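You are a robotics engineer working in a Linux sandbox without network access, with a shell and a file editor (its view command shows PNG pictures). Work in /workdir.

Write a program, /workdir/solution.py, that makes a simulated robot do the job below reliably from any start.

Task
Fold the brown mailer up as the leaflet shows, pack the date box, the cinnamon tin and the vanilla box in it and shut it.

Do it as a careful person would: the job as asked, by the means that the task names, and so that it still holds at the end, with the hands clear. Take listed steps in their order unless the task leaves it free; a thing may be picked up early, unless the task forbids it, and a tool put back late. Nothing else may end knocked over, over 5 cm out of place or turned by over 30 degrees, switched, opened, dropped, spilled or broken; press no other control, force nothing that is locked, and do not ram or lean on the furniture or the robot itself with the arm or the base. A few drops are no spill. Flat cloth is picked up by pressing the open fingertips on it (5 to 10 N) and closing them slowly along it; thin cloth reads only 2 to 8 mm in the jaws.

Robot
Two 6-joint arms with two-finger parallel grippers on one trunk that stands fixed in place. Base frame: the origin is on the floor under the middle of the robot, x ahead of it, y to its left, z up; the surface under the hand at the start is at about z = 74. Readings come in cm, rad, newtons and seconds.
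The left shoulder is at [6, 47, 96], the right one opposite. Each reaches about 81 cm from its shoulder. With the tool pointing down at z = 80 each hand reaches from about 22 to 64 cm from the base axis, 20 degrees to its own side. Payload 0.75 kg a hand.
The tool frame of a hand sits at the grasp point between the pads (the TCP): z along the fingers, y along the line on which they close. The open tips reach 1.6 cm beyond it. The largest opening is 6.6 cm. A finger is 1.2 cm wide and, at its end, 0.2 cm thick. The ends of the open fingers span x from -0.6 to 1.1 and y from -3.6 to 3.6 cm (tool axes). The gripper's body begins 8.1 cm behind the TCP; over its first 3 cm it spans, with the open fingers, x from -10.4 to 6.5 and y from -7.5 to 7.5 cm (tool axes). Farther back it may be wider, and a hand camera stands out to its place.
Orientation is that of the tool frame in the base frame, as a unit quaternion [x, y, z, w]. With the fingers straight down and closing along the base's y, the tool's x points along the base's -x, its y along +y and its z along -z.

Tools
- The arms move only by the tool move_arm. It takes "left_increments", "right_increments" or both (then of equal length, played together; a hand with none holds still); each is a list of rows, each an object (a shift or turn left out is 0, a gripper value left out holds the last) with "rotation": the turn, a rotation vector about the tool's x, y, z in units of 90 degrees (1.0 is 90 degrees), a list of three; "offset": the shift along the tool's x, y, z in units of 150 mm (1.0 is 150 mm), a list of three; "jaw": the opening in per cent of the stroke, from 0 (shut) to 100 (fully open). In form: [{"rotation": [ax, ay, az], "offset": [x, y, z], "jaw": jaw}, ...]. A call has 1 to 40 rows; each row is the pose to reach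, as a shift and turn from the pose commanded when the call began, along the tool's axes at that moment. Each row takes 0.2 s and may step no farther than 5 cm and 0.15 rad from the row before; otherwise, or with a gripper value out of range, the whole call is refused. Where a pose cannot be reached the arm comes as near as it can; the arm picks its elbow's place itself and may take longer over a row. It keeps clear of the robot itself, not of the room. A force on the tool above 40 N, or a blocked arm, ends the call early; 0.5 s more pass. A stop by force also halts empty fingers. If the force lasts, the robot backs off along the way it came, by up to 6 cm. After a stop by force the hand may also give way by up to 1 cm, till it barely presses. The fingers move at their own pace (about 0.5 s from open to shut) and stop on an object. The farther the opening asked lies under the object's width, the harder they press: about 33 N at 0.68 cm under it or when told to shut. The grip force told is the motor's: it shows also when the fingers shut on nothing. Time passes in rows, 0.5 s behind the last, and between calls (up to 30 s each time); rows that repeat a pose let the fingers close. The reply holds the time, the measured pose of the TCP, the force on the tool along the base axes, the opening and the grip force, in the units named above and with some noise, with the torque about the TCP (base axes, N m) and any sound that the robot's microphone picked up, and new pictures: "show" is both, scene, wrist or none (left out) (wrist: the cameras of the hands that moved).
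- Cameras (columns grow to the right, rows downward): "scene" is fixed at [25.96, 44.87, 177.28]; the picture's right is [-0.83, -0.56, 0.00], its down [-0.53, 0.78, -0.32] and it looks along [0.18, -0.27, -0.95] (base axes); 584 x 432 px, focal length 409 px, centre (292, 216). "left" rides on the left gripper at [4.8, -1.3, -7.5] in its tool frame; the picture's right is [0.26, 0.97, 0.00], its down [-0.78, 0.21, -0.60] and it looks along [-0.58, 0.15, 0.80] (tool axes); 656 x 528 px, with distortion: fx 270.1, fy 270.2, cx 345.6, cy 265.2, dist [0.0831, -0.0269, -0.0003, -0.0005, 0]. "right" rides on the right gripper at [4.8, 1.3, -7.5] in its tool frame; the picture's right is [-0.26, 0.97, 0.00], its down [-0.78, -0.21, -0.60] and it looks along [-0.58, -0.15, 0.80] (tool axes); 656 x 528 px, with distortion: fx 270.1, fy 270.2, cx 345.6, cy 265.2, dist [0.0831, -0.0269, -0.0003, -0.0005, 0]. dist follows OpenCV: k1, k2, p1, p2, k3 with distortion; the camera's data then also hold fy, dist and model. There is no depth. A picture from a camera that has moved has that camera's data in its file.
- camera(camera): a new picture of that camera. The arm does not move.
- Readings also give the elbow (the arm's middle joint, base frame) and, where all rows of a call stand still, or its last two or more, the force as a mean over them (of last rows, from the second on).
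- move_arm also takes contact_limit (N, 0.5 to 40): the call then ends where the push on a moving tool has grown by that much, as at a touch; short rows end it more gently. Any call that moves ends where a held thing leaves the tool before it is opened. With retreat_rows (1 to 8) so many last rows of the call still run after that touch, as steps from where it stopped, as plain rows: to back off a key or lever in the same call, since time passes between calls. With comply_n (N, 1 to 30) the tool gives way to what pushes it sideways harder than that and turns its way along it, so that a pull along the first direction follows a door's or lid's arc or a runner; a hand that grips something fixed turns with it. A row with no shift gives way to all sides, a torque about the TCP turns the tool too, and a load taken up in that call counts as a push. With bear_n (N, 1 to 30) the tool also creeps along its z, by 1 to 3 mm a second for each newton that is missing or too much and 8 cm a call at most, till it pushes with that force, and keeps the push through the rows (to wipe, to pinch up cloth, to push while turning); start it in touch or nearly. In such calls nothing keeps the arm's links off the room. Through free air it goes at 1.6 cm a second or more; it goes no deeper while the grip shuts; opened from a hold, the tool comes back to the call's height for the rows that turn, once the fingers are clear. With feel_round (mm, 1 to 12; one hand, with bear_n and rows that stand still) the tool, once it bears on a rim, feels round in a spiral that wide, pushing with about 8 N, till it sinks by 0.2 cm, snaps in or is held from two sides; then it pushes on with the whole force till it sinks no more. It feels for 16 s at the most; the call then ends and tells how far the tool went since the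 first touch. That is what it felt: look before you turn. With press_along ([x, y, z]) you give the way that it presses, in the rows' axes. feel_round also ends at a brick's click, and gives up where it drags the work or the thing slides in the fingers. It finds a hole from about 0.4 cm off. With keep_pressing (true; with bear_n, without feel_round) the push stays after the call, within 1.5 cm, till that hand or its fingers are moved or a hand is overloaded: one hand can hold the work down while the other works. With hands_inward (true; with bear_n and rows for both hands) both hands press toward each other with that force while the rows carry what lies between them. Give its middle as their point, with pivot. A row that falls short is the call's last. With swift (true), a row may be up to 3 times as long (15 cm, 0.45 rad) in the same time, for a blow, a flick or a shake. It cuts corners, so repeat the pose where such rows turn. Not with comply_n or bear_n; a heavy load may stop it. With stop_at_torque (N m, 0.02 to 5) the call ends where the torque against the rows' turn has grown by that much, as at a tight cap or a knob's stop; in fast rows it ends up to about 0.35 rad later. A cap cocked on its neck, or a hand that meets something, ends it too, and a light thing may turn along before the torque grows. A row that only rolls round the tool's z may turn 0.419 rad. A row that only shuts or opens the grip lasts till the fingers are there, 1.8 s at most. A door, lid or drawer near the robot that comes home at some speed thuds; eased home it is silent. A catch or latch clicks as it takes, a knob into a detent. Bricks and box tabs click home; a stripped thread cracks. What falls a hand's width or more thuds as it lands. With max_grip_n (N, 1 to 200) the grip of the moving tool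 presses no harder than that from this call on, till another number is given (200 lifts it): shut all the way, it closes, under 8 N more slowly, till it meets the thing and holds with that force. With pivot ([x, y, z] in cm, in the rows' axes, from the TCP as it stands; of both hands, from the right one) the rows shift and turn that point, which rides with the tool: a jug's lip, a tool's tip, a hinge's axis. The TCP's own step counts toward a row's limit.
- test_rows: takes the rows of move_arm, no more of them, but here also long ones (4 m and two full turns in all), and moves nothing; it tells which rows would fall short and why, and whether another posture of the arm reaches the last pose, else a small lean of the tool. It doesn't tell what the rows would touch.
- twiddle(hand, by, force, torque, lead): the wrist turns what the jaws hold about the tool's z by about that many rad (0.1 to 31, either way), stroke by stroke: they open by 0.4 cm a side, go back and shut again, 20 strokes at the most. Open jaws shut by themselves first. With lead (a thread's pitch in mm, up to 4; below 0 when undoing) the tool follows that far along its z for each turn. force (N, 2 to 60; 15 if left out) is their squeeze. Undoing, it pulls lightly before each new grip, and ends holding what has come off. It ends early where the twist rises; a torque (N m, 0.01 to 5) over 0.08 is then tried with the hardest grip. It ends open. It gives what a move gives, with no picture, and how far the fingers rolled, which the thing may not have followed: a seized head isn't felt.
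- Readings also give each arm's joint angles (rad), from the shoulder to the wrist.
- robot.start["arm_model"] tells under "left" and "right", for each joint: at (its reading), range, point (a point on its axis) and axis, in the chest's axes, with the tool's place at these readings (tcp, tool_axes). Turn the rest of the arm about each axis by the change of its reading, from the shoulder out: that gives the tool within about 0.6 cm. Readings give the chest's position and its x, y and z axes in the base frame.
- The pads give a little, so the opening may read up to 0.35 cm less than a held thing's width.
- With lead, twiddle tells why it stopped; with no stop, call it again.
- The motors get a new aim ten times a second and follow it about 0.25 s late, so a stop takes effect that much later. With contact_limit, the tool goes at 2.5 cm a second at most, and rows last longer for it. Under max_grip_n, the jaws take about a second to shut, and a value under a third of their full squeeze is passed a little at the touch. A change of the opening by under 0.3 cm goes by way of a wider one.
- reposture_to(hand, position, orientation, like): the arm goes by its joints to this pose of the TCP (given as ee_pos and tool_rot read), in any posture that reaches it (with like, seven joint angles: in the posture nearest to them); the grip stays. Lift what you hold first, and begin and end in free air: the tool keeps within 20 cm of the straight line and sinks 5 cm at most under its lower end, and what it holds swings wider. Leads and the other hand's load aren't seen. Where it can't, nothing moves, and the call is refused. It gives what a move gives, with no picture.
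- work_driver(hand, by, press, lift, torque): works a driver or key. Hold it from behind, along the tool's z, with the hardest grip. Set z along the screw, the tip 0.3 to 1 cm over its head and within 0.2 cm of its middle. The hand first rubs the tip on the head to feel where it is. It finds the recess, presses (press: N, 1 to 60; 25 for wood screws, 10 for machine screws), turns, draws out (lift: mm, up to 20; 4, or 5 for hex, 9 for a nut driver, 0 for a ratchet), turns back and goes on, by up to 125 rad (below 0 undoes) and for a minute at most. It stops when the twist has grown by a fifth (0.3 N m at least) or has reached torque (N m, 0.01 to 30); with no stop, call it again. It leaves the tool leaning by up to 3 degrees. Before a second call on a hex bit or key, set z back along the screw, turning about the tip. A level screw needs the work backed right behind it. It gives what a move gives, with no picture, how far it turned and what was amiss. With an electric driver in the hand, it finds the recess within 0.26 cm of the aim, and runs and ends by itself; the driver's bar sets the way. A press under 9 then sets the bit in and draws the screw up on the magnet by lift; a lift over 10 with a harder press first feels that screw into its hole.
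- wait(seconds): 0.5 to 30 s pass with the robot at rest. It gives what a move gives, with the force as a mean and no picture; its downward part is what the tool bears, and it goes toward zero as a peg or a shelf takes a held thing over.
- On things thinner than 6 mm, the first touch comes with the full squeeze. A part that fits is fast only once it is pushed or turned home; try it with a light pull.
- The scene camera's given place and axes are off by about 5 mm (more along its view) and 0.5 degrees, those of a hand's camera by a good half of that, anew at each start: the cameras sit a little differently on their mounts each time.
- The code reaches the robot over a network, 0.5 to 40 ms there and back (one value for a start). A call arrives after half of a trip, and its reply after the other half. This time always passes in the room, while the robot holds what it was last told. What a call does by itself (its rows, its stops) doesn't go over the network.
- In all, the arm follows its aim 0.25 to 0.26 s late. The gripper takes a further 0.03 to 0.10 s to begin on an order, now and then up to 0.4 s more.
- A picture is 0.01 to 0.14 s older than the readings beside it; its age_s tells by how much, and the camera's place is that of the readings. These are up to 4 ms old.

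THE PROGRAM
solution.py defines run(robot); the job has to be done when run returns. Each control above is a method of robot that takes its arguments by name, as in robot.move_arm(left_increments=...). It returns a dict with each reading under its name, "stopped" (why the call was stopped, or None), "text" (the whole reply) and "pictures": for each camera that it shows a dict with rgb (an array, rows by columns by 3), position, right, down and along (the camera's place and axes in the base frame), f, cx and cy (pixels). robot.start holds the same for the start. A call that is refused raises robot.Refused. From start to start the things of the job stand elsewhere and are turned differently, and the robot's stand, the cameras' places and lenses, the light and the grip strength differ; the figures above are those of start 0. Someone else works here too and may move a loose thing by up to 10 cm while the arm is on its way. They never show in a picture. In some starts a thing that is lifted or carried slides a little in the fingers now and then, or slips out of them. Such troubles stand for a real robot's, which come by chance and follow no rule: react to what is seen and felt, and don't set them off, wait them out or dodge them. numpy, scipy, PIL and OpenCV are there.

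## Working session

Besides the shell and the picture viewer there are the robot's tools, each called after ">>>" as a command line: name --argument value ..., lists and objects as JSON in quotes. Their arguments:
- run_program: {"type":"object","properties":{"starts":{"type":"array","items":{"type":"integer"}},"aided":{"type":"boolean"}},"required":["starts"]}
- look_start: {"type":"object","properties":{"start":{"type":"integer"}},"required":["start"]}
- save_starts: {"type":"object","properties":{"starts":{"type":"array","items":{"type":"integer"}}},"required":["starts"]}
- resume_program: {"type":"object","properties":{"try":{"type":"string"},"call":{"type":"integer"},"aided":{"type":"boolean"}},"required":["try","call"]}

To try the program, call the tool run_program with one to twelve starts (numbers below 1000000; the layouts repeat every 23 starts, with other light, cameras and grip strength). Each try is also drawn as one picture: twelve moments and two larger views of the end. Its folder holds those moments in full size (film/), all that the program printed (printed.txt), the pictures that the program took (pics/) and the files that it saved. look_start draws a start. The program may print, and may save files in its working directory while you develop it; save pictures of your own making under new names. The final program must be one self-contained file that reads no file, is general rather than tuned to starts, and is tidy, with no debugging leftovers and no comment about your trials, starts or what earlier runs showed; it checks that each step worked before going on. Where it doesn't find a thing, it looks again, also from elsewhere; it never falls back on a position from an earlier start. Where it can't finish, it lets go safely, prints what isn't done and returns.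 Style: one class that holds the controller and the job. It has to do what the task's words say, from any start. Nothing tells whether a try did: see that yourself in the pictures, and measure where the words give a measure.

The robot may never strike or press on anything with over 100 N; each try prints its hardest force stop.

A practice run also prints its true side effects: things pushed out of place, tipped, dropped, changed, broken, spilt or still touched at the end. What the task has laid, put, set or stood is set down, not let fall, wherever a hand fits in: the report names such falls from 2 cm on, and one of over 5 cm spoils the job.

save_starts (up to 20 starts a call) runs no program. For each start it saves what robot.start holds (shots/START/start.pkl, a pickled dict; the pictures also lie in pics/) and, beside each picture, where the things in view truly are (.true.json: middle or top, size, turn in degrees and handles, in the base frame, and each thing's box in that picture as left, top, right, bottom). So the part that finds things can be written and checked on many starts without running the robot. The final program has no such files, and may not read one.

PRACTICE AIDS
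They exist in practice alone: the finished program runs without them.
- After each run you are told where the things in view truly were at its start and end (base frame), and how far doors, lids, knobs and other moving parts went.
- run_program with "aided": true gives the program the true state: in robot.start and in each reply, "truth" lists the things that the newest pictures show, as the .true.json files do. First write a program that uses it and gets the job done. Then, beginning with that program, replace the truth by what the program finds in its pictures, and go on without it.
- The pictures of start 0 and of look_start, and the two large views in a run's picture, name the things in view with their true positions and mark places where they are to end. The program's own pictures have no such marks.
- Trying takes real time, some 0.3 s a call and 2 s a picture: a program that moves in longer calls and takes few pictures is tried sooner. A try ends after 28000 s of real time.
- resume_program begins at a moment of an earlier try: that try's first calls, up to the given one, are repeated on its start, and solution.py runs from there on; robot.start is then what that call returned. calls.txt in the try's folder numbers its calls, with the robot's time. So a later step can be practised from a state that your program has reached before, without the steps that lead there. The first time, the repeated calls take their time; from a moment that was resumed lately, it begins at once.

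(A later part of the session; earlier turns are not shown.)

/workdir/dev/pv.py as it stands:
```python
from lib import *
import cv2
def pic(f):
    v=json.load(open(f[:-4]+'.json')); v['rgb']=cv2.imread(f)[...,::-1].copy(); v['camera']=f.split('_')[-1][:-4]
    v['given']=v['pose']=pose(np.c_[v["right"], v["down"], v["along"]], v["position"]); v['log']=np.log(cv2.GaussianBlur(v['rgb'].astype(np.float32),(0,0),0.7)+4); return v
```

```bash
cd /workdir && cat src/p5_fold.py; sed -n 1,200p src/p7_job.py
```

```text
    # ---------------------------------------------------------------------------------------- holding down

    def felt(self, hand):
        """The force on a tool."""
        return np.array(self.reply[f"{hand}_wrist_force"])

    def bear(self, hand, force):
        """Presses down until the tool feels this force."""
        for _ in range(12):
            missing = force - self.felt(hand)[2]
            if abs(missing) < 1 + force / 10:
                return
            self.move(hand, push=self.push[hand] - np.clip(0.6 * missing, -10, 6) * UP, hold=1)

    def touch_down(self, hand, plan, force):
        """Lowers the fingertips along a plan's first steps on to what lies there, and presses on it."""
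        self.move(hand, jaw=STROKE)
        self.travel(hand, plan["chain"][0])
        self.confirm()
        self.move(hand, plan["path"][1])
        self.move(hand, shift(0.05 * UP) @ plan["path"][2], step=0.5, hold=1)
        self.bear(hand, force)

    def astray(self, hand, tip=TIP):
        """The way from where a fingertip is meant to be to where it is."""
        return place(self.here(hand), tip) - place(self.aimed(hand), tip)

    def give_way(self, hand, tip=TIP):
        """Takes the place where a fingertip has got to as the aim."""
        there = shift(self.astray(hand, tip)) @ self.aimed(hand)
        self.steer(hand, self.track(hand, self.aim[hand], [there])[-1], False)

    def lift_off(self, hand):
        """Takes the pressing fingertips off."""
        self.move(hand)
        self.move(hand, shift(6 * UP) @ self.aimed(hand))

    def lies_flat(self, name):
        """Whether a panel lies on the table."""
        return name is None or abs(self.folds[name]) < 12 and self.lies_flat(PANELS[name][0])

    def press_plans(self, hand, spots, tilts=(0, 9, 18, 27, 36, 45)):
        """Ways to set the open fingertips on spots (u, v) of panels that lie flat, the most upright first."""
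        for tilt, spot, swerve, roll in itertools.product(tilts, spots, (0, 20, -20, 40, -40), (0, 180)):
            point = place(self.box, (*spot, CARD))
            heading, corner = self.bearing(hand, point) + swerve, TIP + (0.5 - roll / 180, 0, 0)
            frames = [tool(point + height * UP, heading, tilt, roll, corner) for height in (6, 1, 0)]
            yield {"steps": [(frame, STROKE, {}) for frame in frames],
                   "touch": [name for name in PANELS if self.lies_flat(name)]}

    def drag_plans(self, states):
        """Ways to slide the mailer through states with the left fingertips pressed on it. It turns the better the
        longer their way is."""
        spots = [spot for name, spot in PRESS_SPOTS.items() if self.lies_flat(name)]
        spots.sort(key=lambda spot: -np.linalg.norm((states[-1]["box"] - self.box) @ (*spot, 0, 1)))
        for spot in spots:
            for plan in self.press_plans("left", [spot], (36, 27, 45, 18, 9)):
                grip = np.linalg.inv(self.box) @ plan["steps"][-1][0]
                yield dict(plan, steps=plan["steps"] + [(state["box"] @ grip, STROKE, state) for state in states])

    def swept(self, hand, plan):
        """All the room that a hand and the mailer take up during a plan."""
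        parts = [part for q, (_, jaw, _) in zip(plan["chain"], plan["steps"]) for part in self.arm_points(hand, q, jaw)]
        return np.vstack(parts + [self.card_points(state, self.moved_by(state)) for _, _, state in plan["steps"]])

    @staticmethod
    def moved_by(state):
        """The panels that move with these creases."""
        names = []
        for name, (parent, *_) in PANELS.items():
            if name in state or parent in names:
                names.append(name)
        return names

    # ---------------------------------------------------------------------------------------- ploughing

    def plough_plans(self, name, contacts):
        """Ways to lift a flat panel by pushing the rear fingertip against its edge: friction carries it.
        A contact is a point of the edge and the heading of the push, both on the blank."""
        for (u, v, heading), tilt, roll in itertools.product(contacts, (15, 5), (90, -90)):
            tip, along = TIP - (0, np.sign(roll) * STROKE / 2, 0), about_z(np.radians(heading))[:, 0]
            facing = self.box @ tool((0, 0, 0), heading, tilt, roll)
            states = [{name: angle} for angle in (0, 0, 0, *range(0, 43, 7))]
            points = [place(self.box, (u, v, height) - 0.7 * along) for height in (4.5, 0.9, 0.05)]
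            points += [place(self.panel(name, state), (u, v, 0.1)) for state in states[3:]]
            yield {"steps": [(pose(facing[:3, :3], point) @ shift(-tip), STROKE, state)
                             for point, state in zip(points, states)],
                   "touch": [name], "tip": tip, "spots": list(self.spots_along((u, v), along[:2])),
                   "ways": [self.panel(name, state)[:3, :3] @ along for state in states[3:]]}

    def spots_along(self, start, way):
        """Spots well inside flat panels on a line over the blank, the farthest first."""
        flat = [np.float32(PANELS[name][3]) for name in PANELS if self.lies_flat(name)]
        for distance in range(48, 17, -3):
            spot = start + distance * way
            if all(any(cv2.pointPolygonTest(shape, tuple(spot + gap), True) > -0.4 for shape in flat)
                   for gap in ((0, 0), (3, 0), (0, 3), (-3, 0), (0, -3))):
                yield spot

    def plough(self, hand, plan, force):
        """Follows a plough plan while the other hand holds the blank. Returns the angle that the panel will keep."""
        path, tip, ways = plan["path"], plan["tip"], plan["ways"]
        self.touch_down(hand, plan, 4)
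        down, angle = self.push[hand][2] + 2, 0.0
        for _ in range(8):
            self.give_way(hand, tip)
            self.move(hand, push=7 * ways[0] + down * UP, hold=1)
            if (place(self.here(hand), tip) - place(path[3], tip)) @ ways[0] > 1.8:
                self.move(hand, shift(-2 * ways[0] + UP / 2) @ path[2], step=1.5)
                return RAISED_EAR
            if -self.felt(hand) @ ways[0] > max(self.felt(hand)[2], 0) + 3.5:
                break
            down += np.clip(0.5 * (self.felt(hand)[2] - 2), -1.5, 5)
        push = force
        self.move(hand, push=push * ways[0] + (down + 1) * UP, hold=1)
        self.give_way(hand, tip)
        offset = shift(place(self.aimed(hand), tip) - place(path[3], tip))
        for waypoint, way in zip(path[4:], ways[1:]):
            push = min(push + 0.6 * (force + self.felt(hand) @ way), force + 8)
            self.move(hand, offset @ waypoint, push=push * way, step=0.3)
            if -self.felt(hand) @ way < 6:
                break
            angle = np.degrees(np.arcsin(np.clip((place(self.here(hand), tip)[2] - TABLE) / 5.75, 0, 1))) - 19
        else:
            self.move(hand, push=(0, 0, 0), step=1.0)
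        self.move(hand, shift(-2.5 * ways[0] + UP) @ self.aimed(hand), step=1.5)
        return angle

    # ------------------------------------------------------------------------------ scooping and pinching

    @staticmethod
    def pinch_pose(point, heading, roll):
        """The tool's pose on the blank's drawing when it pinches the card with its fingertips at a point."""
        return tool((*point, CARD / 2), heading, 90, roll)

    def scoop_steps(self, name, pinch, depth, state):
        """Slips the lower finger under a panel's raised edge and lifts the panel till it lies along the finger."""
        under = self.panel(name, state) @ shift((STROKE - CARD) / 2 * UP) @ pinch
        tip = TIP - (0, np.sign(under[2, 1]) * STROKE / 2, 0)
        edge = place(self.panel(name) @ pinch, TIP - (0, 0, depth))
        edge[2] = max(edge[2] - 1.45, TABLE + 0.45)
        inward = unit(under[:3, 2] * (1, 1, 0))
        points = [edge - 3.5 * inward + 5 * UP, edge - 1.8 * inward, edge + 0.9 * inward]
        return [(pose(under[:3, :3], point) @ shift(-tip), STROKE, {}) for point in points] + [(under, STROKE, state)]

    def held_steps(self, name, pinch, states):
        """The steps that take a panel through states in a given pinch."""
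        return [(self.panel(name, state) @ pinch, 0, state) for state in states]

    def ear_plans(self, then=()):
        """Ways to scoop up the left back ear and to pinch it, and then to take it through states."""
        for angle, entry, skew in itertools.product((45, 55), (10, 0, -15, -30), (33, 27)):
            first = self.pinch_pose((-15.75, 10.2 + entry / 25) + 2.9 * about_z(np.radians(-entry))[:2, 0], -entry, -90)
            pinch = self.pinch_pose((-12.6, 11.1), -skew, -90)
            steps = self.scoop_steps(EAR, first, 2.9, {EAR: angle})
            steps += self.scoop_steps(EAR, pinch, 2.9, {EAR: angle})[-1:]
            yield {"steps": steps + self.held_steps(EAR, pinch, [{EAR: angle}]), "touch": [EAR, "back"],
                   "later": [self.panel(EAR, state) @ pinch for state in then]}

    def scoop_plan(self, then=()):
        """A plan for scooping the ear up once it has been ploughed."""
        with self.imagining({EAR: max(self.folds[EAR], 17 * self.lies_flat("back"))}):
            return self.feasible("left", self.ear_plans(then), 0.6)

    def plan_ear(self, scooping):
        """Plans for holding the blank down and for lifting its left back ear, to go with a plan for scooping it.
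        The ear of a back wall that has left the table needs no lifting."""
        contacts = [(-15.75, 11.7, -heading) for heading in (18, 26, 34, 42)] + [(-14.6, 12.4, -58), (-15.75, 9.2, 0)]
        scoop = np.vstack([self.clutter, self.swept("left", scooping)])
        if not self.lies_flat("back"):
            return next(self.vetted("right", self.press_plans("right", [(14, -1), (21, -1)]), scoop, 1.2), None), None
        with self.imagining({EAR: 0, "back": 0}):
            for plough in self.vetted("left", self.plough_plans(EAR, contacts), self.clutter):
                room = np.vstack([scoop, self.swept("left", plough)])
                for holding in self.vetted("right", self.press_plans("right", plough["spots"]), room, 1.2):
                    return holding, plough
        return None

    # --------------------------------------------------------------------------- taking hold, letting go

    def begin(self, hand, plans, margin=0.8, things=None, within=1.1):
        """Goes to the start of the first plan that the arm can follow, and returns its further steps."""
        for plan in self.vetted(hand, plans, things, margin):
            self.move(hand, jaw=plan["steps"][0][1])
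            self.travel(hand, plan["chain"][0])
            self.confirm(within)
            return plan["steps"][1:]
        raise RuntimeError(f"the {hand} hand cannot get to its work")

    def confirm(self, within=1.1):
        """Makes sure that a mailer which no hand holds still stands where it was seen."""
        if not self.held:
            seen = self.fit_mailer(self.look("scene"))["box"]
            require(apart(seen, self.box) < within + self.slack / 2, "the mailer has been moved")

    def grip(self, hand, name):
        """Checks that a panel is between the shut fingers."""
        self.held[hand] = name
        require(self.reply[f"{hand}_width"] > 0.08, f"the {name} is not in the {hand} hand")

    def pinch(self, hand, name, plans, margin=0.8, things=None):
        """Pinches a panel by the first plan that the arm can follow, and returns the plan's further steps."""
        steps = self.begin(hand, plans, margin, things)
        self.follow(hand, steps[:2], step=1.5)
        self.follow(hand, steps[2:3], hold=4)
        self.grip(hand, name)
        return steps[3:]

    def regrip(self, hand):
        """Takes a pinch that has slid down its wall under the push back up to its place, and pushes again."""
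        push, meant = self.push[hand], self.aimed(hand)
        self.note(hand, "holding")
        if np.linalg.norm(self.astray(hand)) > 1.8:
            self.give_way(hand)
            self.move(hand, jaw=2.5, hold=1)
            self.move(hand, shift(0.5 * UP) @ meant, meant, step=0.8, hold=1)
            self.move(hand, jaw=0, hold=4)
            self.grip(hand, self.held[hand])
            self.move(hand, push=push, step=0.5, hold=1)
            self.note(hand, "regripped")

    def withdraw(self, hand):
        """Draws the fingers straight back, or up where the arm cannot go so far."""
        for back, rise in ((7, 0), (6, 2), (5, 0), (4, 4), (2, 6), (0, 6)):
            goal = shift(rise * UP) @ self.aimed(hand) @ shift((0, 0, -back))
            if self.leeway(self.track(hand, self.aim[hand], [goal], 1.5)[1:]) > -0.03:
                self.move(hand, goal, step=1.5)
                return

    def let_go(self, hand, opening=4):
        """Opens a pinch, draws the fingers off and takes the hand aside."""
        self.move(hand)
        self.move(hand, jaw=opening, hold=1)
        self.held.pop(hand, None)
        self.withdraw(hand)
        self.park(hand)

    def sites(self, station, folds, usable):
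        """Places at a station or beside it where the mailer has room and is usable, the nearest first. Those where
        it may also slip a little come before the tight ones."""
        def fits(spot, room):
            with self.imagining(dict(folds, box=on_table(*spot[:2], np.radians(spot[2])))):
                return self.card_gap({}) > room and usable()

        for room, slips in ((2.0, SLIPS), (1.3, SLIPS[:1]), (0.4 - self.slack, SLIPS[:1])):
            spots = (spot for spot in np.add(station, ASIDE) if all(fits(spot + slip, room) for slip in slips))
            for x, y, heading in itertools.islice(spots, 10):
                yield on_table(x, y, np.radians(heading))

    def routes(self, station, folds={}, usable=lambda: True):
        """Clear ways for the mailer to slide to a station while creases go to these angles."""
        start, least = footing(self.box), min(self.card_gap({}) - 0.3, 1.0) - self.slack
        for site in self.sites(station, folds, usable):
            way = footing(site) - start
            way[2] = (way[2] + np.pi) % (2 * np.pi) - np.pi
            for spin, bow in itertools.product((way[2], way[2] - np.sign(way[2]) * 2 * np.pi), BOWS):
                count = int(max(np.linalg.norm(way[:2]) / 3, abs(spin) / 0.15, 7 * bool(folds))) + 1
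                states = []
                for part in np.arange(1, count + 1) / count:
                    spot = start + part * np.r_[way[:2], spin] + abs(np.sin(np.pi * part)) ** 0.6 * np.r_[bow, 0]
                    angles = {name: (1 - part) * self.folds[name] + part * angle for name, angle in folds.items()}
                    states.append(dict(angles, box=on_table(*spot)))
                if abs(spin) < 4 and all(self.card_gap(state) > least for state in states):
                    yield states

    def carry(self, hand, station, folds={}, usable=lambda: True):
        """Slides the mailer to a station by the panel that a hand holds, where the arm need not stretch to its end."""
        name = self.held[hand]
        pinch = np.linalg.inv(self.panel(name)) @ self.aimed(hand)

        def suits():
            arm = self.postures(hand, self.panel(name) @ pinch)[0][:3]
            return np.minimum(arm - LOW[:3], HIGH[:3] - arm).min() > 0.05 and usable()

        plans = ({"steps": self.held_steps(name, pinch, states), "from": self.aim[hand], "avoid": [],
                  "touch": [name, "floor", "lid", "flap"]} for states in self.routes(station, folds, suits))
        plan = next(self.vetted(hand, plans, margin=0.3), None)
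        require(plan, "the mailer has no clear way")
        self.follow(hand, plan["steps"], step=1.5, hold=1)
        self.grip(hand, name)
        self.stands[station] = self.box

    def stands_at(self, station, within=2.0):
        """Whether the mailer still stands where it was brought for a station."""
        return station in self.stands and apart(self.box, self.stands[station]) < within

    def fetch(self, station, plan_work):
        """Drags the mailer toward a station until there is a plan for some work on it, and returns that plan."""
        for _ in range(4):
            work = plan_work()
            if work:
                return work
            routes = itertools.islice(self.routes(station, usable=plan_work), 3)
            plan = next(self.vetted("left", (plan for states in routes for plan in self.drag_plans(states))), None)
            require(plan, "the mailer cannot be dragged")
            self.touch_down("left", plan, 10)
            self.follow("left", pushing(plan["steps"][3:], self.push["left"]), step=0.8, hold=2)
            self.lift_off("left")
            self.park("left")
            self.observe()
        raise RuntimeError("the mailer is out of reach")

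    def hold_front(self, hand):
        """Pinches the front wall and holds it upright, with the mailer pressed on the table."""
        along, headings = ((-4, 0), (60, 50, 70)) if hand == "right" else ((0, 3), (90, 110, 70))
        if hand not in self.held:
            self.pinch(hand, "front", self.pinch_plans("front", [(u, -11) for u in along], headings))
        self.follow(hand, self.holding_steps(hand, "front", [{"front": 90.5, "push": -13 * UP}]), step=0.5, hold=1)
        self.regrip(hand)
        self.observe()

    def hold_wall(self):
        """Has the left hand take the finished left wall. If it cannot, the right hand first turns the mailer."""
        def reachable():
            return self.feasible("left", self.wall_plans("left"), 0)

        if not reachable():
            self.hold_front("right")
            self.carry("right", FIRST_SIDE, usable=reachable)
            self.hold_front("right")
        self.pinch("left", "left outer", self.wall_plans("left"), -0.5)

    def bring_to(self, station, within=2.0):
        """Has the left hand take a mailer with a finished side to a station, unless it stands there."""
        if not self.stands_at(station, within):
            if "right" in self.locked:
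                self.hold_front("left")
            else:
                self.hold_wall()
            if "right" in self.held:
                self.let_go("right")
            self.carry("left", station)
            self.let_go("left")
            self.observe(*itertools.filterfalse(self.fixed, ("front", "back", "right front ear", "right back ear")))

    # ------------------------------------------------------------------------- the back and front walls

    def creasing_states(self):
        """The states through which the back wall is raised and creased, if the mailer has a clear way."""
        with self.imagining({EAR: 45}):
            route = next(self.routes(CREASING, {"back": 90, EAR: 0}), None)
        return route and route + [dict(route[-1], **self.creased(angle)) for angle in (120, 150, CREASE)]

    def plan_lifting(self):
        """Plans for holding the blank down and for ploughing its ear up, if all that follows is within reach."""
        states = self.creasing_states()
        scooping = states and self.scoop_plan(states)
        return scooping and self.plan_ear(scooping)

    def scoop_ear(self):
        """Gets the left back ear off the table and between the left fingers."""
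        holding, plough = self.fetch(LIFTING if self.lies_flat("back") else ROCKING, self.plan_lifting)
        if holding:
            self.touch_down("right", holding, 26)
            self.held["right"] = "floor"
            self.observe()
            for _ in range(3):
                if plough and self.folds[EAR] < RAISED_EAR:
                    self.folds[EAR] = max(self.folds[EAR], self.plough("left", plough, 18))
                    self.note("left", "ploughed %.0f" % self.folds[EAR])
            self.observe()
        steps = self.begin("left", self.ear_plans(self.creasing_states() or ()), 0.5, self.clutter)
        self.follow("left", steps[:1], step=1.5)
        self.follow("left", steps[1:4], step=0.8)
        self.follow("left", steps[4:], step=0.7, hold=2)
        if holding:
            self.lift_off("right")
            del self.held["right"]
            self.park("right")
        if self.reply["left_width"] < 0.08:
            self.folds[EAR] = 0
        self.grip("left", EAR)

    def ear_pinch(self, spot, headings):
        """A plan for pinching the left ear of a back wall that stands."""
        return self.feasible("left", self.pinch_plans(EAR, [spot], headings, rolls=[-90]), 0.3)
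```

```bash
cd /workdir/dev && cat seq.py; OMP_NUM_THREADS=1 python3 seq.py ../runs/089_start312 66,70,77,100,126,131,138,163,169,175,201,276 38 18; sed -n 60,135p ../runs/089_start312/calls.txt | cut -c1-160
```

```text
# seq.py RUN n,n,.. x y [r] [k] [cols]: crops of scene pictures round a table spot
from pv import *
R=sys.argv[1]+'/pics/'; x,y=map(float,sys.argv[3:5]); r=int(sys.argv[5]) if len(sys.argv)>5 else 130; k=float(sys.argv[6]) if len(sys.argv)>6 else 1.3; cols=int(sys.argv[7]) if len(sys.argv)>7 else 4
ims=[]
for n in map(int,sys.argv[2].split(',')):
    v=pic(R+'%03d_scene.png'%n); c=project(v,(x,y,76)).astype(int); c0=np.clip(c-r,0,np.array(v['rgb'].shape[1::-1])-2*r)
    a=cv2.resize(v['rgb'][c0[1]:c0[1]+2*r,c0[0]:c0[0]+2*r],None,fx=k,fy=k,interpolation=cv2.INTER_CUBIC); cv2.putText(a,str(n),(5,20),0,0.6,(255,255,255),2); ims.append(a)
while len(ims)%cols: ims.append(0*ims[0])
cv2.imwrite('v.png',np.vstack([np.hstack(ims[i:i+cols]) for i in range(0,len(ims),cols)])[...,::-1])
60 63.8 s camera
61 65.6 s move_arm
62 66.7 s move_arm
63 67.7 s move_arm
64 68.6 s move_arm
65 69.6 s move_arm
66 69.6 s camera
67 70.6 s move_arm
68 72.5 s reposture_to
69 74.2 s reposture_to
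70 76.0 s reposture_to
71 77.0 s move_arm
72 78.1 s move_arm
73 79.1 s move_arm
74 80.0 s move_arm
75 81.0 s move_arm
76 82.0 s move_arm
77 82.9 s move_arm
78 84.1 s move_arm
79 85.2 s move_arm
80 86.4 s move_arm
81 87.5 s move_arm
82 88.7 s move_arm
83 89.9 s move_arm
84 91.1 s move_arm
85 92.0 s move_arm
86 92.1 s camera
87 93.1 s move_arm
88 94.4 s reposture_to
89 95.6 s reposture_to
90 96.9 s reposture_to
91 98.2 s move_arm
92 101.5 s move_arm
93 103.5 s move_arm
94 104.5 s move_arm
95 105.9 s move_arm
96 107.4 s reposture_to
97 108.9 s reposture_to
98 112.6 s move_arm
99 114.1 s move_arm
100 115.2 s reposture_to
101 116.3 s move_arm
102 117.9 s move_arm
103 118.8 s reposture_to
104 120.5 s reposture_to
105 122.2 s reposture_to
106 123.8 s reposture_to
107 123.9 s camera
108 124.8 s camera
109 125.7 s move_arm
110 127.3 s reposture_to
111 128.8 s reposture_to
112 128.9 s camera
113 130.5 s move_arm
114 131.7 s move_arm
115 132.6 s move_arm
116 133.6 s move_arm
117 134.5 s move_arm
118 135.4 s move_arm
119 135.5 s camera
120 135.8 s camera
121 137.0 s move_arm
122 138.6 s reposture_to
123 140.1 s reposture_to
124 141.6 s reposture_to
125 143.0 s move_arm
126 146.2 s move_arm
127 148.1 s move_arm
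128 149.1 s move_arm
129 150.4 s move_arm
130 152.0 s reposture_to
131 153.6 s reposture_to
132 157.1 s move_arm
133 158.7 s move_arm
134 159.7 s reposture_to
135 160.9 s move_arm
```

View /workdir/dev/v.png

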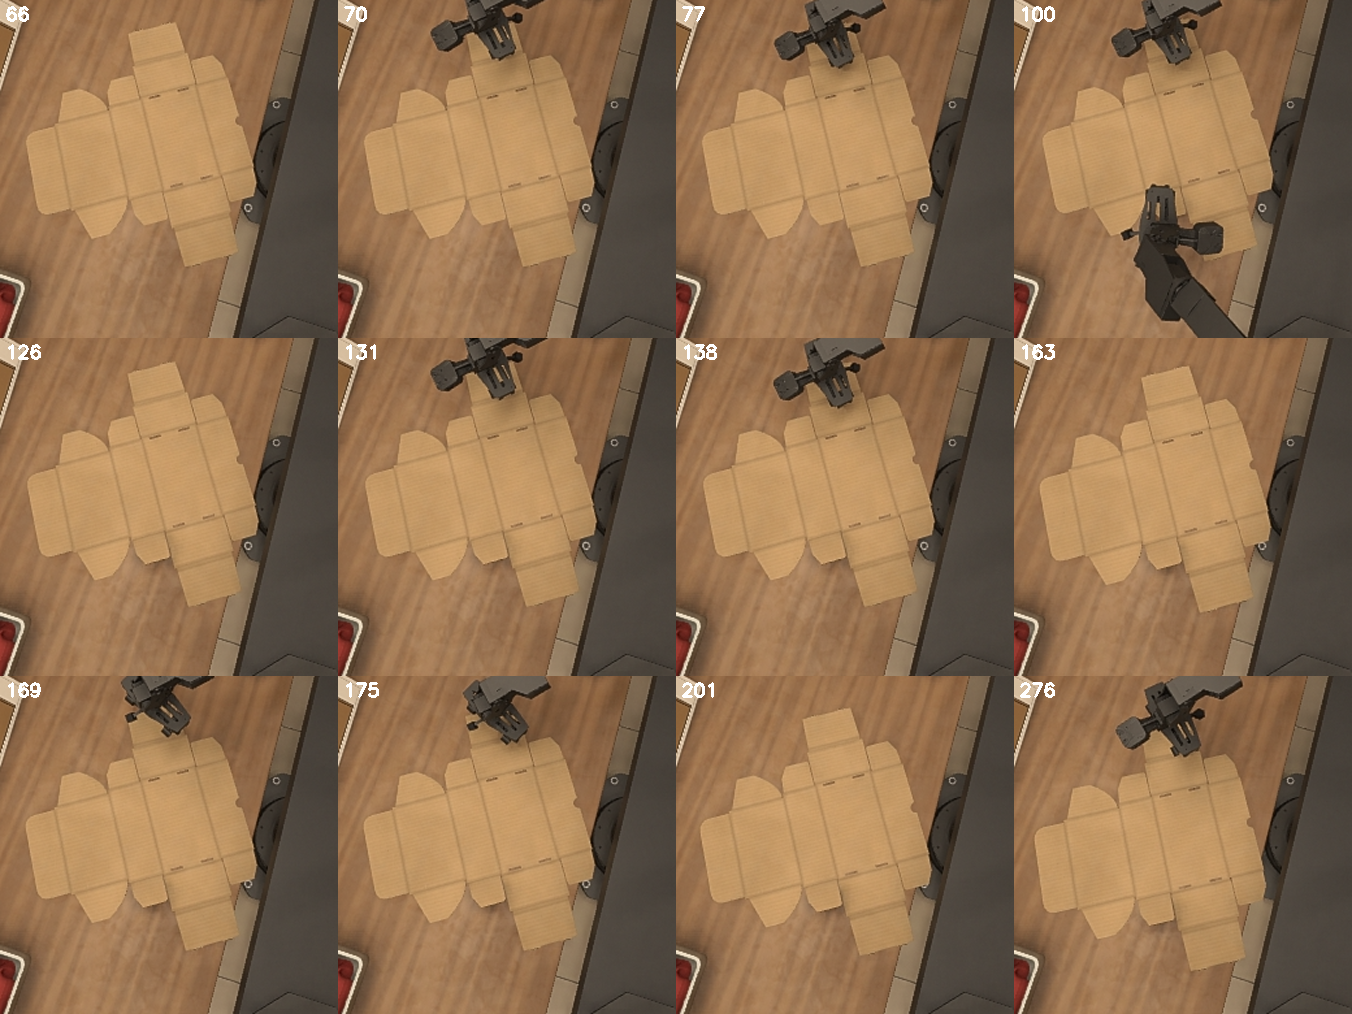

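```bash
cd /workdir && sed -n 200,330p src/p7_job.py; sed -n 620,704p src/p7_job.py; cat dev/pv.py; cat dev/w.py
```

```text
    def plan_ramp(self):
        """A plan for the right hand's part in creasing the back wall, once the mailer lies flat."""
        with self.imagining({"box": on_table(*footing(self.box))}):
            return self.feasible("right", self.ramp_plans(), 0.8)

    def crease_back(self):
        """Folds the back wall nearly on to the floor, so that it springs back to upright."""
        if self.folds["back"] > LEANING:
            return
        if self.folds["back"] < 55:
            self.scoop_ear()
        else:
            self.pinch("left", EAR, [self.fetch(ROCKING, lambda: self.ear_pinch((-12.1, 11.1), (-33, -40)))], 0.3)
        self.carry("left", CREASING, folds={"back": 90, EAR: min(self.folds[EAR] + 12, 0)})
        self.observe("back", tilts=HANGING)
        if not self.plan_ramp():
            self.carry("left", tuple(footing(self.box) * (1, 1, 180 / np.pi)), usable=self.plan_ramp)
            self.observe("back", tilts=HANGING)
        flat = on_table(*footing(self.box))
        states = [dict(self.creased(angle), box=flat) for angle in (*range(90, 151, 10), 158, 164, 170, CREASE)]
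        for state in states:
            force = np.interp(state["back"], (90, CREASE), (5, 15))
            state["push"] = force * (self.panel("back", state)[:3, 2] if state["back"] > 125 else -UP)
            state[EAR] = np.interp(state["back"], (100, 150), (self.folds[EAR], -55))
        steps = self.holding_steps("left", EAR, states)
        self.follow("left", steps[:1], step=0.8)
        ramp = self.begin("right", self.ramp_plans())
        self.move("right", ramp[0][0], step=1.5, hold=1)
        self.follow("left", steps[1:8], step=0.8)
        for step in steps[8:]:
            if self.felt("left")[2] < 27:
                self.follow("left", [step], step=0.8, hold=1)
        self.bear("left", 33)
        self.note("left", "creased %.0f" % self.folds["back"])
        self.robot.wait(seconds=14)
        self.follow("left", pushing(steps[7::-1], -3 * UP), step=1, hold=1)
        self.withdraw("right")
        self.park("right")
        self.grip("left", EAR)
        self.folds["right back ear"] = -40
        self.observe("back", tilts=HANGING)
        self.carry("left", ROCKING, folds={EAR: -7}, usable=self.plan_rocking)
        self.let_go("left")
        self.folds[EAR] = -14
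        self.observe("back", EAR, "right back ear", "left wing")
        require(self.folds["back"] > LEANING, "the back wall is not up")

    def plan_rocking(self):
        """A plan for pinching the ear clear of the wing, if the right hand could get at the front wall once the
        mailer is rocked back by it. The mailer swings round a little as it rises."""
        swung = self.box @ turn(UP, 7, (-12, 6.15, 0))
        with self.imagining({"box": rocked(swung, 44), "back": 74, "right back ear": -15}):
            fit = self.card_gap({}) > 0 and self.feasible("right", self.front_plans(), 0.6)
        return fit and self.ear_pinch((-12.2, 10.3), (-25, -20, -30))

    def rock_back(self):
        """Takes the mailer by its ear, in a grip that keeps clear of the wing, and rocks it back so that its front
        rises. The ear is turned in first, or it would catch behind the side flap."""
        if self.folds["back"] < 60:
            self.crease_back()
        self.pinch("left", EAR, [self.fetch(ROCKING, self.plan_rocking)], 0.3)
        planned = self.box
        self.follow("left", self.holding_steps("left", EAR, [{EAR: 9}]), step=0.5, hold=1)
        self.observe(tilts=HANGING)
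        flat = on_table(*footing(self.box))
        states = [{"box": rocked(flat, angle), EAR: np.interp(angle, (0, 55), (9, 33))}
                  for angle in np.linspace(0, self.folds["back"] - 26, 7)[1:]]
        self.follow("left", self.holding_steps("left", EAR, states), step=1.5, hold=1)
        self.assume({"box": rocked(flat, 49), "back": 75, "right back ear": -15})
        self.observe("back", tilts=ROCKED)
        require(self.box[2, 1] < -0.45, "the mailer's front does not rise")
        if not self.feasible("right", self.front_plans(), 0.4):
            self.swing_back(planned)

    def swing_back(self, planned):
        """Slides a rocked mailer that has swung round toward its planned place, till the right hand can get at it."""
        goal = planned @ np.linalg.inv(self.settled()) @ self.box
        states = [{"box": box} for box in between(self.box, goal, 0.8, 0.05)]
        for count, state in enumerate(states, 1):
            with self.imagining(state):
                if self.feasible("right", self.front_plans(), 0.8):
                    break
        plan = {"steps": self.holding_steps("left", EAR, states[:count + 1]), "from": self.aim["left"], "avoid": [],
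                "touch": [EAR]}
        require(self.feasible("left", [plan], 0), "the mailer has swung out of reach")
        self.follow("left", plan["steps"], step=1, hold=1)
        self.observe("back", tilts=ROCKED)

    def settled(self):
        """Where a mailer that is rocked back would come to lie."""
        return on_table(*place(self.box, (0, 6.15, 0))[:2], footing(self.box)[2]) @ shift((0, -6.15, 0))

    def settling(self, front):
        """The states through which a mailer that is rocked back comes to lie flat, with its front wall at an angle."""
        flat = self.settled()
        boxes = between(self.box, flat, 99, max(np.arccos(min(self.box[2, 2], 1)), 0.01) / 5.99) + [flat] * 5
        angles = np.linspace(self.folds["front"], front, 7)[1:]
        return [{"front": angle, "box": box} for angle, box in zip(angles, boxes)]

    def front_plans(self):
        """Ways to pinch the front wall by its right end, and to stand it up on a mailer that lies flat."""
        return self.pinch_plans("front", [(8.2, -10.9)], (135, 125, 145), self.settling(91), STROKE)

    def raise_front(self):
        """Has the right hand stand the front wall up and hold it."""
        def reachable():
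            return self.feasible("right", self.front_plans(), 0.4)

        if self.folds["front"] < 30 or abs(self.folds[EAR]) < 30 and not reachable():
            self.rock_back()
        else:
            self.fetch(ROCKING, reachable)
        steps = self.pinch("right", "front", self.front_plans(), 0.4, self.clutter)
        if "left" in self.held:
            self.let_go("left")
            self.folds[EAR] = 5
        self.follow("right", steps, step=1.5, hold=1)
        self.observe("back", EAR, "right back ear")

    # ------------------------------------------------------------------------------------ the side walls

    def fold_ear(self, side, wall):
        """Creases an ear so far that it springs back to a right angle."""
        ear = f"{side} {wall} ear"
        steps = self.begin("left", self.ear_push_plans(side, wall), -0.4)
        self.follow("left", steps, step=1.2, hold=1)
        self.robot.wait(seconds=12)
        self.follow("left", pushing(steps[-2:3:-1], np.zeros(3)), step=1.5)
        self.withdraw("left")
        self.park("left")
        del self.held["left"]
        self.move("left")
        self.withdraw("left")
        for hand in HANDS:
            self.park(hand)
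        self.observe_lid()
        require(self.folds["lid"] > 85, "the lid is not shut")

    # ------------------------------------------------------------------------------------------ the job

    def stages(self):
        """The parts of the job in their order, each with what it is to bring about."""
        return [("the blank found", self.calibrate), ("the back wall up", self.crease_back),
                *((f"the {side} wall locked", functools.partial(self.lock_side, side)) for side in HANDS),
                *((f"the {side} wing folded", functools.partial(self.fold_wing, side)) for side in HANDS[::-1]),
                *((f"the {name} packed", functools.partial(self.pack, name)) for name in GOODS),
                ("the lid shut", self.shut_lid)]

    def release(self, keep_front=False):
        """Sets down what is carried and takes the hands aside; the right one may keep its hold on the front wall."""
        self.held = {hand: name for hand, name in self.held.items() if 0.08 < self.reply[f"{hand}_width"] < 1.5}
        if self.load:
            self.put_back()
        for hand in HANDS if "right" in self.held else HANDS[::-1]:
            if list(self.held) == [hand] and self.box[2, 2] < 0.995:
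                states = self.settling(91 if self.held[hand] == "front" else self.folds["front"])
                with contextlib.suppress(RuntimeError):
                    self.follow(hand, self.holding_steps(hand, self.held[hand], states), step=1.5, hold=1)
            if not (keep_front and hand == "right" and self.held.get(hand) == "front"):
                self.held.pop(hand, None)
                width = self.reply[f"{hand}_width"]
                with contextlib.suppress(RuntimeError):
                    self.move(hand, jaw=np.clip(width + 1.5, 3, STROKE) if width > 0.08 else 0, hold=1)
                    self.withdraw(hand)
                self.park(hand)

    def recover(self):
        """Gets ready for another attempt, and looks how things stand. Flat creases are hard to measure, so they count
        as unchanged unless they have clearly moved."""
        self.release(keep_front=True)
        if len(self.clutter):
            flat = {name: angle for name, angle in self.folds.items() if abs(angle) < 12}
            rolled = [side for side in HANDS if f"{side} top" in self.worked and side not in self.locked]
            for side in rolled:
                self.observe_side(side)
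            known = [f"{side} {name}" for side in rolled for name in SIDE_PANELS if name != "wing"]
            unknown = [name for name in PANELS if name in self.worked and name not in known and not self.fixed(name)]
            self.observe(*unknown)
            self.assume({name: angle for name, angle in flat.items() if abs(self.folds[name]) < 20})
            if "flap" in self.worked:
                self.observe_lid()
            if not self.held:
                self.find_goods()

    @staticmethod
    def report(goal, trouble):
        print(f"Trouble in getting {goal}: {trouble}")

    def achieve(self, goal, stage):
        """Works at a stage until it has come off, and tells whether it has. Whenever the same trouble comes back,
        clearances and checks of position are given a little more slack."""
        troubles = []
        while len(troubles) < ATTEMPTS:
            self.slack = min(0.5 * (len(troubles) - len(set(troubles))), 2.0)
            try:
                if troubles:
                    self.recover()
                stage()
                return True
            except (RuntimeError, self.robot.Refused) as trouble:
                self.report(goal, trouble)
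                troubles.append(str(trouble))
        return False

    def job(self):
        """Goes through the stages, and tells how far it has got."""
        stages = self.stages()
        while stages and self.achieve(*stages[0]):
            del stages[0]
        if stages:
            with contextlib.suppress(RuntimeError, self.robot.Refused):
                self.release()
            print("Not done:", ", ".join(goal for goal, _ in stages))
        else:
            print("The mailer is folded, packed and shut.")
from lib import *
import cv2
def pic(f):
    v=json.load(open(f[:-4]+'.json')); v['rgb']=cv2.imread(f)[...,::-1].copy(); v['camera']=f.split('_')[-1][:-4]
    v['given']=v['pose']=pose(np.c_[v["right"], v["down"], v["along"]], v["position"]); v['log']=np.log(cv2.GaussianBlur(v['rgb'].astype(np.float32),(0,0),0.7)+4); return v
from lib import *
from multiprocessing import Pool
def f(i): walk(i,int(sys.argv[2]) if len(sys.argv)>2 else 99)
if __name__=='__main__':
    with Pool(2) as p: p.map(f,eval(sys.argv[1]),1)
```

```bash
cd /workdir/dev && cat lib.py; cat ../src/p1_arm.py | sed -n 1,205p
```

```text
import sys,pickle,json,glob,time,os
import numpy as np
np.set_printoptions(precision=2,suppress=True,linewidth=200)
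SRC=''.join(open(f).read() for f in sorted(glob.glob('/workdir/src/p[0-8]*.py')))
exec(compile(SRC,'src','exec'))
sys.path.insert(0,'/workdir/dev')
from mont import mont
class Fake:
    def __init__(s,i):
        s.start=pickle.load(open(f'/workdir/shots/{i}/start.pkl','rb')); s.pics=dict(s.start['pictures'])
        s.truth={t['name']:t for c in ('left','right','scene') for t in json.load(open(glob.glob(f'/workdir/shots/{i}/pics/*{c}.true.json')[0]))['things']}
    def camera(s,camera): return {'pictures':{camera:s.pics[camera]}}
def yaw_of(T): return np.degrees(np.arctan2(T[1,0],T[0,0]))

def load(ck,view=None):
    n,d=pickle.load(open(ck,'rb')); m=MailerPacker.__new__(MailerPacker); d.pop('pinch',None); d.setdefault('slack',0.); m.__dict__.update(d)
    if view:
        v=pickle.load(open(view,'rb')); m.aim=dict(v['aim']); m.jaw=dict(v['jaw']); m.box=v['box']; m.folds=dict(v['folds'])
    return m
def why(m,hand,plans,things=None,n=12):
    things=m.surroundings(hand) if things is None else things
    k=0
    for plan in plans:
        path,jaws,states=zip(*plan['steps']); touch=plan.get('touch',()); rest=[x for x in PANELS if x not in touch]
        for q in ([plan['from']] if 'from' in plan else m.postures(hand,path[0])):
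            ch=m.track(hand,q,path,99,9)[1:]; lw=m.leeway(ch)
            if lw<0.03:
                if lw>-0.6: L=np.minimum(ch-LOW,HIGH-ch); i,j=np.unravel_index(L.argmin(),L.shape); print('  lee %.2f step %d joint %d swing %.2f'%(lw,i,j,np.abs(np.diff(ch,axis=0)).max(initial=0)))
                continue
            c=[m.clearance(hand,q,j,np.vstack([things,m.card_points(f,rest)]),m.card_points(f,touch)) for q,j,f in zip(ch,jaws,states)]
            print('z',path[-1][:3,2],'lee %.2f'%lw,'clear',np.round(c,1)); k+=1
        if k>=n: break
def layout(i):
    f=Fake(i); m=MailerPacker(f); t=f.truth; b=t.get('brown mailer') or t.get('brown mailer inside')
    m.box=on_table(*b['centre'][:2],np.radians(b['yaw'])); b=t.get('goods board')
    if b is None:
        c=t['cinnamon tin']; b=dict(centre=c['centre'],yaw=c['yaw'])
    g=np.array([(x,y,z) for x in np.linspace(-9.5,9.5,11) for y in np.linspace(-12.5,12.5,13) for z in (0.15,1.6) if z>1 or abs(x)>9 or abs(y)>12]+[(x,y,3.2) for x in np.linspace(-6,6,7) for y in np.linspace(-10.5,10.5,11)])
    m.clutter=balls(place(on_table(*b['centre'][:2],np.radians(b['yaw'])),g)); m.board=np.float32(place(on_table(*b['centre'][:2],np.radians(b['yaw'])),[(9.6,12.6,0),(-9.6,12.6,0),(-9.6,-12.6,0),(9.6,-12.6,0)])[:,:2]); m.fixtures=pickle.load(open('/workdir/dev/fix.pkl','rb'))[i]; m.clutter=np.vstack([m.clutter,m.fixtures]); return m
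def where(B): return '(%.0f %.0f %.0f)'%(*B[:2,3],yaw_of(B))
def showlog(run,ck,a,b,tip=TIP,hand=None,box=None):
    m=load(ck); B=np.linalg.inv(m.box if box is None else box)
    for n,h,sent,q,w,way,push,aim in pickle.load(open(run+'/log.pkl','rb')):
        if a<=n<=b and hand in (None,h):
            T=B@m.forward(h,q+m.zero[h]); A=B@m.forward(h,aim+m.zero[h])
            print(n,h[0],'tip',place(T,tip),'aim',place(A,tip),'F',(B[:3,:3]@w[:3]).round(1),'push',(B[:3,:3]@push).round(1),'y',T[:3,1].round(1))
class Dry(MailerPacker):
    """offline stand-in: plays nothing, the arm is where it is aimed"""
    def play(s,orders):
        for h in orders: s.sent[h]=orders[h][-1][0]
    def swing(s,h,g): s.aim[h]=g; s.sent[h]=s.forward(h,g)
    def joints(s,h): return s.aim[h] if hasattr(s,'aim') else MailerPacker.joints(s,h)
    def rep(s,h,tag='',tip=None): print('rep',h,tag)
    def see(s,tag='',cam=''): pass
    def observe(s,tag='',cam=''): print('observe',tag)
    def ck(s,n): print('ck',n)
    note=rep
class Mute:
    Refused=KeyError
    def wait(s,**k): pass
def dry(exp,ck,view=None,prep=None):
    m=load(ck,view); m.__class__=Dry; m.robot=Mute(); g=dict(globals()); exec(open(exp).read(),g)
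    if prep: prep(m)
    g['experiment'](m); return m
def culprit(m,hand,plan,things=None):
    """nearest thing per step"""
    things=m.surroundings(hand) if things is None else things
    path,jaws,states=zip(*plan['steps']); touch=plan.get('touch',())
    ch=max((m.track(hand,q,path,99,9)[1:] for q in m.postures(hand,path[0])),key=m.leeway); out=[]
    for q,j,s in zip(ch,jaws,states):
        c={n:(m.clearance(hand,q,j,NOTHING,m.card_points(s,[n])) if n in touch else m.clearance(hand,q,j,m.card_points(s,[n]),balls(np.array([[500,0,0]])))) for n in PANELS}
        c['things']=m.clearance(hand,q,j,things,balls(np.array([[500,0,0]]))); c['none']=m.clearance(hand,q,j,NOTHING,balls(np.array([[500,0,0]])))-1e-6
        n=min(c,key=c.get); out.append('%s %.1f'%(n.replace('left ','L').replace('right ','R'),c[n]))
    return 'lee %.2f '%m.leeway(ch)+' | '.join(out)
def margin_of(m,hand,plan,things=None,floor=-9):
    things=m.surroundings(hand) if things is None else things
    path,jaws,states=zip(*plan['steps']); touch=plan.get('touch',()); rest=[x for x in PANELS if x not in touch]
    ch=max((m.track(hand,q,path,99,9)[1:] for q in m.postures(hand,path[0])),key=m.leeway); lw=m.leeway(ch)
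    if lw<0.03: return -9,lw
    w=9
    for q,j,f in list(zip(ch,jaws,states))[::-1]:
        w=min(w,m.clearance(hand,q,j,np.vstack([things,m.card_points(f,rest)]),m.card_points(f,touch)))
        if w<floor: break
    return w,lw
Dry.ang=lambda s,*a:''
Dry.heard=lambda s,x:2
def truth_of(v): return pickle.load(open(v,'rb'))['truth']

class Walk(Dry):
    """offline walk through the whole job"""
    def observe(s,*a,**k):
        if sys._getframe(1).f_code.co_name=='right_back': s.folds['back']=min(s.folds['back']+1.5,86)
        if not k.get('tilts',(0,0))[0]: s.box=on_table(*footing(s.box))
    def flap_sticks_out(s): return False
    def confirm(s,within=0): pass
    def observe_lid(s): pass
    def observe_side(s,side): pass

    def note(s,*a): pass
    def bear(s,*a): pass
    def plough(s,h,plan,f): s.aim[h]=plan['chain'][-1]; s.sent[h]=s.forward(h,s.aim[h]); s.move(h,shift(-2.5*plan['ways'][0]+UP)@s.aimed(h)); return 3.6
    def grip(s,h,n): s.held[h]=n
    def fit_good(s,n,f,sp): s.reply=dict(s.reply,right_width=GOODS[n][1]); return f
    def find_goods(s):
        for n in GOODS:
            t=s.truth[n]; s.goods[n]=shift((0,0,t['foot_top_z'][0]-TABLE))@on_table(*t['centre'][:2],np.radians(t['yaw']))
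def walker(i):
    m=layout(i); m.truth=Fake(i).truth; m.__class__=Walk; m.robot=Mute()
    for h in HANDS: m.park(h)
    return m
def walk(i,upto=99,m=None,start=1):
    import traceback
    m=m or walker(i); o='%2d %s'%(i,where(m.box))
    for k,(name,f) in list(enumerate(m.stages()))[start:upto]:
        t0=time.time()
        try: f(); o+=' | %s %.0fs'%(where(m.box) if k in(1,2,3,6) else k,time.time()-t0)
        except Exception as e:
            tb=traceback.extract_tb(sys.exc_info()[2]); o+=' FAIL %s: %r at %s'%(name,e,'>'.join('%s:%d'%(t.name,t.lineno) for t in tb[1:] if t.name!='<lambda>')); break
    print(o,flush=True); return m
def resumed(ck):
    m=load(ck); m.__class__=Walk; m.robot=Mute(); m.truth=pickle.load(open(sorted(glob.glob(os.path.dirname(ck)+'/v*.pkl'))[-1],'rb'))['truth']; return m
class MailerPacker:
    """The controller of the two arms, and the job."""

    def __init__(self, robot):
        self.robot = robot
        self.reply = robot.start
        self.shoulder = {hand: np.array([6.0, -47.0 * SIDE[hand], 96.0]) for hand in HANDS}
        # Calibration: what the joints' readings and the cameras' given poses and colours are off by.
        self.zero = {hand: np.zeros(6) for hand in HANDS}
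        self.mount = {camera: np.zeros(6) for camera in HANDS + ("scene",)}
        self.cast = {camera: np.zeros(3, np.float32) for camera in self.mount}
        # Control: the joint angles aimed at, the pose last commanded, the joints' last way, the push and the opening.
        self.aim = {hand: self.joints(hand) for hand in HANDS}
        self.sent = {hand: self.forward(hand, self.aim[hand]) for hand in HANDS}
        self.way = {hand: np.zeros(6) for hand in HANDS}
        self.push = {hand: np.zeros(3) for hand in HANDS}
        self.jaw = {hand: STROKE for hand in HANDS}
        # The mailer: its colours, its pose, its creases' angles, and the slack (cm) in clearances and checks.
        self.tints = self.box = None
        self.folds = {name: 0.0 for name in PANELS}
        self.slack = 0.0
        # The other things: the board's corners, the goods' poses, and balls that the arms keep off.
        self.board = None
        self.goods = {}
        self.fixtures = self.clutter = NOTHING
        # Progress: creases that have been bent, panels and good in the hands, stations reached, and what is finished.
        self.worked = {EAR}
        self.held = {}
        self.load = None
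        self.stands = {}
        self.locked = []
        self.packed = []

    # ------------------------------------------------------------------------------------- kinematics

    def joints(self, hand):
        """The joint angles as they truly are."""
        return np.delete(self.reply[f"{hand}_joint angles"], 2) + self.zero[hand]

    def links(self, hand, q):
        """The tool's pose, and a point on each joint's axis with that axis."""
        sign, shoulder = SIDE[hand], self.shoulder[hand]
        base = about_z(sign * q[0])
        forearm = base @ about_y(q[1] + q[2])
        fork = forearm @ about_z(sign * q[3])
        flange = fork @ about_y(q[4]) @ about_z(sign * q[5])
        elbow = shoulder + base @ about_y(q[1]) @ UPPER_ARM
        wrist = elbow + FOREARM * forearm[:, 2]
        points = np.array([shoulder, shoulder, elbow, wrist, wrist, wrist])
        axes = np.array([sign * UP, base[:, 1], base[:, 1], sign * forearm[:, 2], fork[:, 1], sign * flange[:, 2]])
        return pose(flange, wrist + HAND_LENGTH * flange[:, 2]), points, axes

    def forward(self, hand, q):
        return self.links(hand, q)[0]

    def postures(self, hand, target):
        """The two sets of joint angles that give a pose, one for each way of bending the wrist."""
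        sign, upper = SIDE[hand], np.linalg.norm(UPPER_ARM)
        crank = np.arctan2(UPPER_ARM[0], UPPER_ARM[2])
        x, y, z = wrist = target[:3, 3] - HAND_LENGTH * target[:3, 2] - self.shoulder[hand]
        bend = np.arccos(np.clip((wrist @ wrist - upper ** 2 - FOREARM ** 2) / (2 * upper * FOREARM), -1, 1))
        lean = np.arctan2(np.hypot(x, y), z) - np.arctan2(FOREARM * np.sin(bend), upper + FOREARM * np.cos(bend))
        swing = np.arctan2(y, x)
        rest = (about_z(swing) @ about_y(lean + bend)).T @ target[:3, :3]
        return [np.array([sign * swing, lean - crank, bend + crank, sign * np.arctan2(k * rest[1, 2], k * rest[0, 2]),
                          k * np.arccos(np.clip(rest[2, 2], -1, 1)),
                          sign * np.arctan2(k * rest[2, 1], -k * rest[2, 0])]) for k in (1, -1)]

    def track(self, hand, q, waypoints, step=2.5, angle=0.1):
        """The joint angles along straight lines through the waypoints, starting from `q`."""
        chain, last = [q], self.forward(hand, q)
        for waypoint in waypoints:
            for target in between(last, waypoint, step, angle):
                changes = [(option - chain[-1] + np.pi) % (2 * np.pi) - np.pi for option in self.postures(hand, target)]
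                chain.append(chain[-1] + min(changes, key=lambda change: np.abs(change).sum()))
            last = waypoint
        return np.array(chain)

    @staticmethod
    def leeway(chain):
        """How far (rad) a track stays from the joints' limits and from a sudden swing of the wrist."""
        swing = np.abs(np.diff(chain, axis=0)).max(initial=0)
        return min((chain - LOW).min(), (HIGH - chain).min(), 0.7 - swing)

    def here(self, hand):
        """The tool's true pose."""
        return self.forward(hand, self.joints(hand))

    def reading(self, hand):
        """The tool's pose as the robot has it."""
        return self.forward(hand, self.joints(hand) - self.zero[hand])

    def aimed(self, hand):
        """The pose that the tool is meant to have."""
        return self.forward(hand, self.aim[hand])

    # ----------------------------------------------------------------------------------------- motion

    def order(self, hand, q, push):
        """The pose to command so that the soft joints come to `q` and the tool pushes with `push` (N)."""
        frame, points, axes = self.links(hand, q)
        torques = np.cross(axes, place(frame, TIP) - points) @ push / 100
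        levers = np.cross(axes, place(frame, (0, 0, -12)) - points) @ -UP
        lag = SAG_PER_LEVER * levers - (FRICTION + FRICTION_PER_LEVER * np.abs(levers)) * self.way[hand]
        return self.forward(hand, q - self.zero[hand] - lag + torques / STIFFNESS)

    def steer(self, hand, q, moving=True):
        """Notes the way that each joint has been moving, which its friction works against."""
        self.way[hand] = np.clip(self.way[hand] + moving * (q - self.aim[hand]) / 0.002, -1, 1)
        self.aim[hand] = q

    def leg(self, hand, last, waypoint, force, jaw, step):
        """The poses and openings to command on a straight way; the push and the opening change evenly."""
        chain, orders = self.track(hand, self.aim[hand], [waypoint], step), [last]
        for q, part in zip(chain[1:], np.linspace(self.push[hand], force, len(chain))[1:]):
            self.steer(hand, q)
            orders += between(orders[-1], self.order(hand, q, part), max(1.5 * step, 1.5), 0.14)
        openings = np.linspace(self.jaw[hand], jaw, len(orders))
        self.push[hand], self.jaw[hand] = np.array(force, float), float(jaw)
        return list(zip(orders, openings))[1:]

    def drive(self, ways, step=2.5, hold=0):
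        """Takes one hand, or both in step, through waypoints, each with a push and an opening. Rows are `step` long,
        and the last one is repeated `hold` times."""
        for hand, way in ways.items():
            chain = self.track(hand, self.aim[hand], [goal[0] for goal in way], step)
            require((chain > LOW - 0.05).all() and (chain < HIGH + 0.04).all(), f"the {hand} hand cannot reach")
        orders = {hand: [(self.sent[hand], self.jaw[hand])] for hand in ways}
        for stage in zip(*ways.values()):
            legs = {hand: self.leg(hand, orders[hand][-1][0], *goal, step) for hand, goal in zip(ways, stage)}
            count = max(map(len, legs.values()))
            for hand, leg in legs.items():
                orders[hand] += [leg[k * len(leg) // count] for k in range(count)]
        self.play({hand: rows[1:] + rows[-1:] * hold for hand, rows in orders.items()})

    def move(self, hand, *waypoints, push=(0, 0, 0), jaw=None, **options):
        """Takes a hand through waypoints; without any, it only changes its push or its opening."""
        jaw = self.jaw[hand] if jaw is None else jaw
        self.drive({hand: [(frame, push, jaw) for frame in waypoints or [self.aimed(hand)]]}, **options)

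    def play(self, orders):
        """Sends poses and openings as rows. A stop because card has left fingers that only push it does not count."""
        while any(orders.values()):
            rows = {hand: self.rows(self.sent[hand], part[:40]) for hand, part in orders.items()}
            count = min(map(len, rows.values()))
            increments = {f"{hand}_increments": part[:count] for hand, part in rows.items()}
            self.reply = self.robot.move_arm(**increments)
            stop = self.reply["stopped"] or ""
            slip = re.match(r"stopped in row (\d+) \((\w+) hand\): the held thing left", stop)
            if slip and slip[2] not in self.held and not self.load:
                orders = self.rest_of(orders, int(slip[1]) - 1)
            elif stop or "out of reach" in self.reply["text"]:
                self.resume(HANDS if stop else orders)
                require(not stop, stop)
                return
            else:
                self.sent.update({hand: part[count - 1][0] for hand, part in orders.items()})
                orders = {hand: part[count:] for hand, part in orders.items()}

    def rest_of(self, orders, done):
        """The orders that take both hands from where a stop has left them back to their commands, and then on."""
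        count, rest = max(map(len, orders.values())), {}
        for hand in HANDS:
            (frame, opening), *later = orders.get(hand, [(self.sent[hand], self.jaw[hand])] * count)[done:]
            self.sent[hand] = self.reading(hand)
            back = between(self.sent[hand], frame) + [frame] * 4
            rest[hand] = [(goal, opening) for goal in back[:4]] + later
        return rest

    @staticmethod
    def rows(start, orders):
        """The rows of one call, which ends before its turn comes near half a circle."""
        rows = []
        for frame, opening in orders:
            row = np.linalg.inv(start) @ frame
            spin = Rotation.from_matrix(row[:3, :3]).as_rotvec() / (np.pi / 2)
            rows.append({"offset": (row[:3, 3] / 15).tolist(), "rotation": spin.tolist(),
                         "jaw": float(np.clip(100 * opening / STROKE, 0, 100))})
            if np.linalg.norm(spin) > 1.6:
                break
        return rows

    def resume(self, hands):
        """After a stop the robot takes the poses that it reads as its commands."""
        for hand in hands:
            self.aim[hand], self.sent[hand], self.push[hand] = self.joints(hand), self.reading(hand), np.zeros(3)

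    def swing(self, hand, goal):
        """Goes to these joint angles by turning all joints evenly."""
        for q in np.linspace(self.aim[hand], goal, int(np.abs(goal - self.aim[hand]).max() / 1.0) + 2)[1:]:
            before = self.aim[hand], self.way[hand]
            self.steer(hand, q)
            target = self.order(hand, q, np.zeros(3))
            try:
                self.reply = self.robot.reposture_to(
                    hand=hand, position=target[:3, 3].tolist(), like=np.insert(q, 2, 0).tolist(),
                    orientation=Rotation.from_matrix(target[:3, :3]).as_quat().tolist())
            except self.robot.Refused:
                self.aim[hand], self.way[hand] = before
                raise
            self.sent[hand] = target
            if self.reply["stopped"]:
                self.resume(HANDS)
                raise RuntimeError(f"the {hand} arm was stopped on its way")
```

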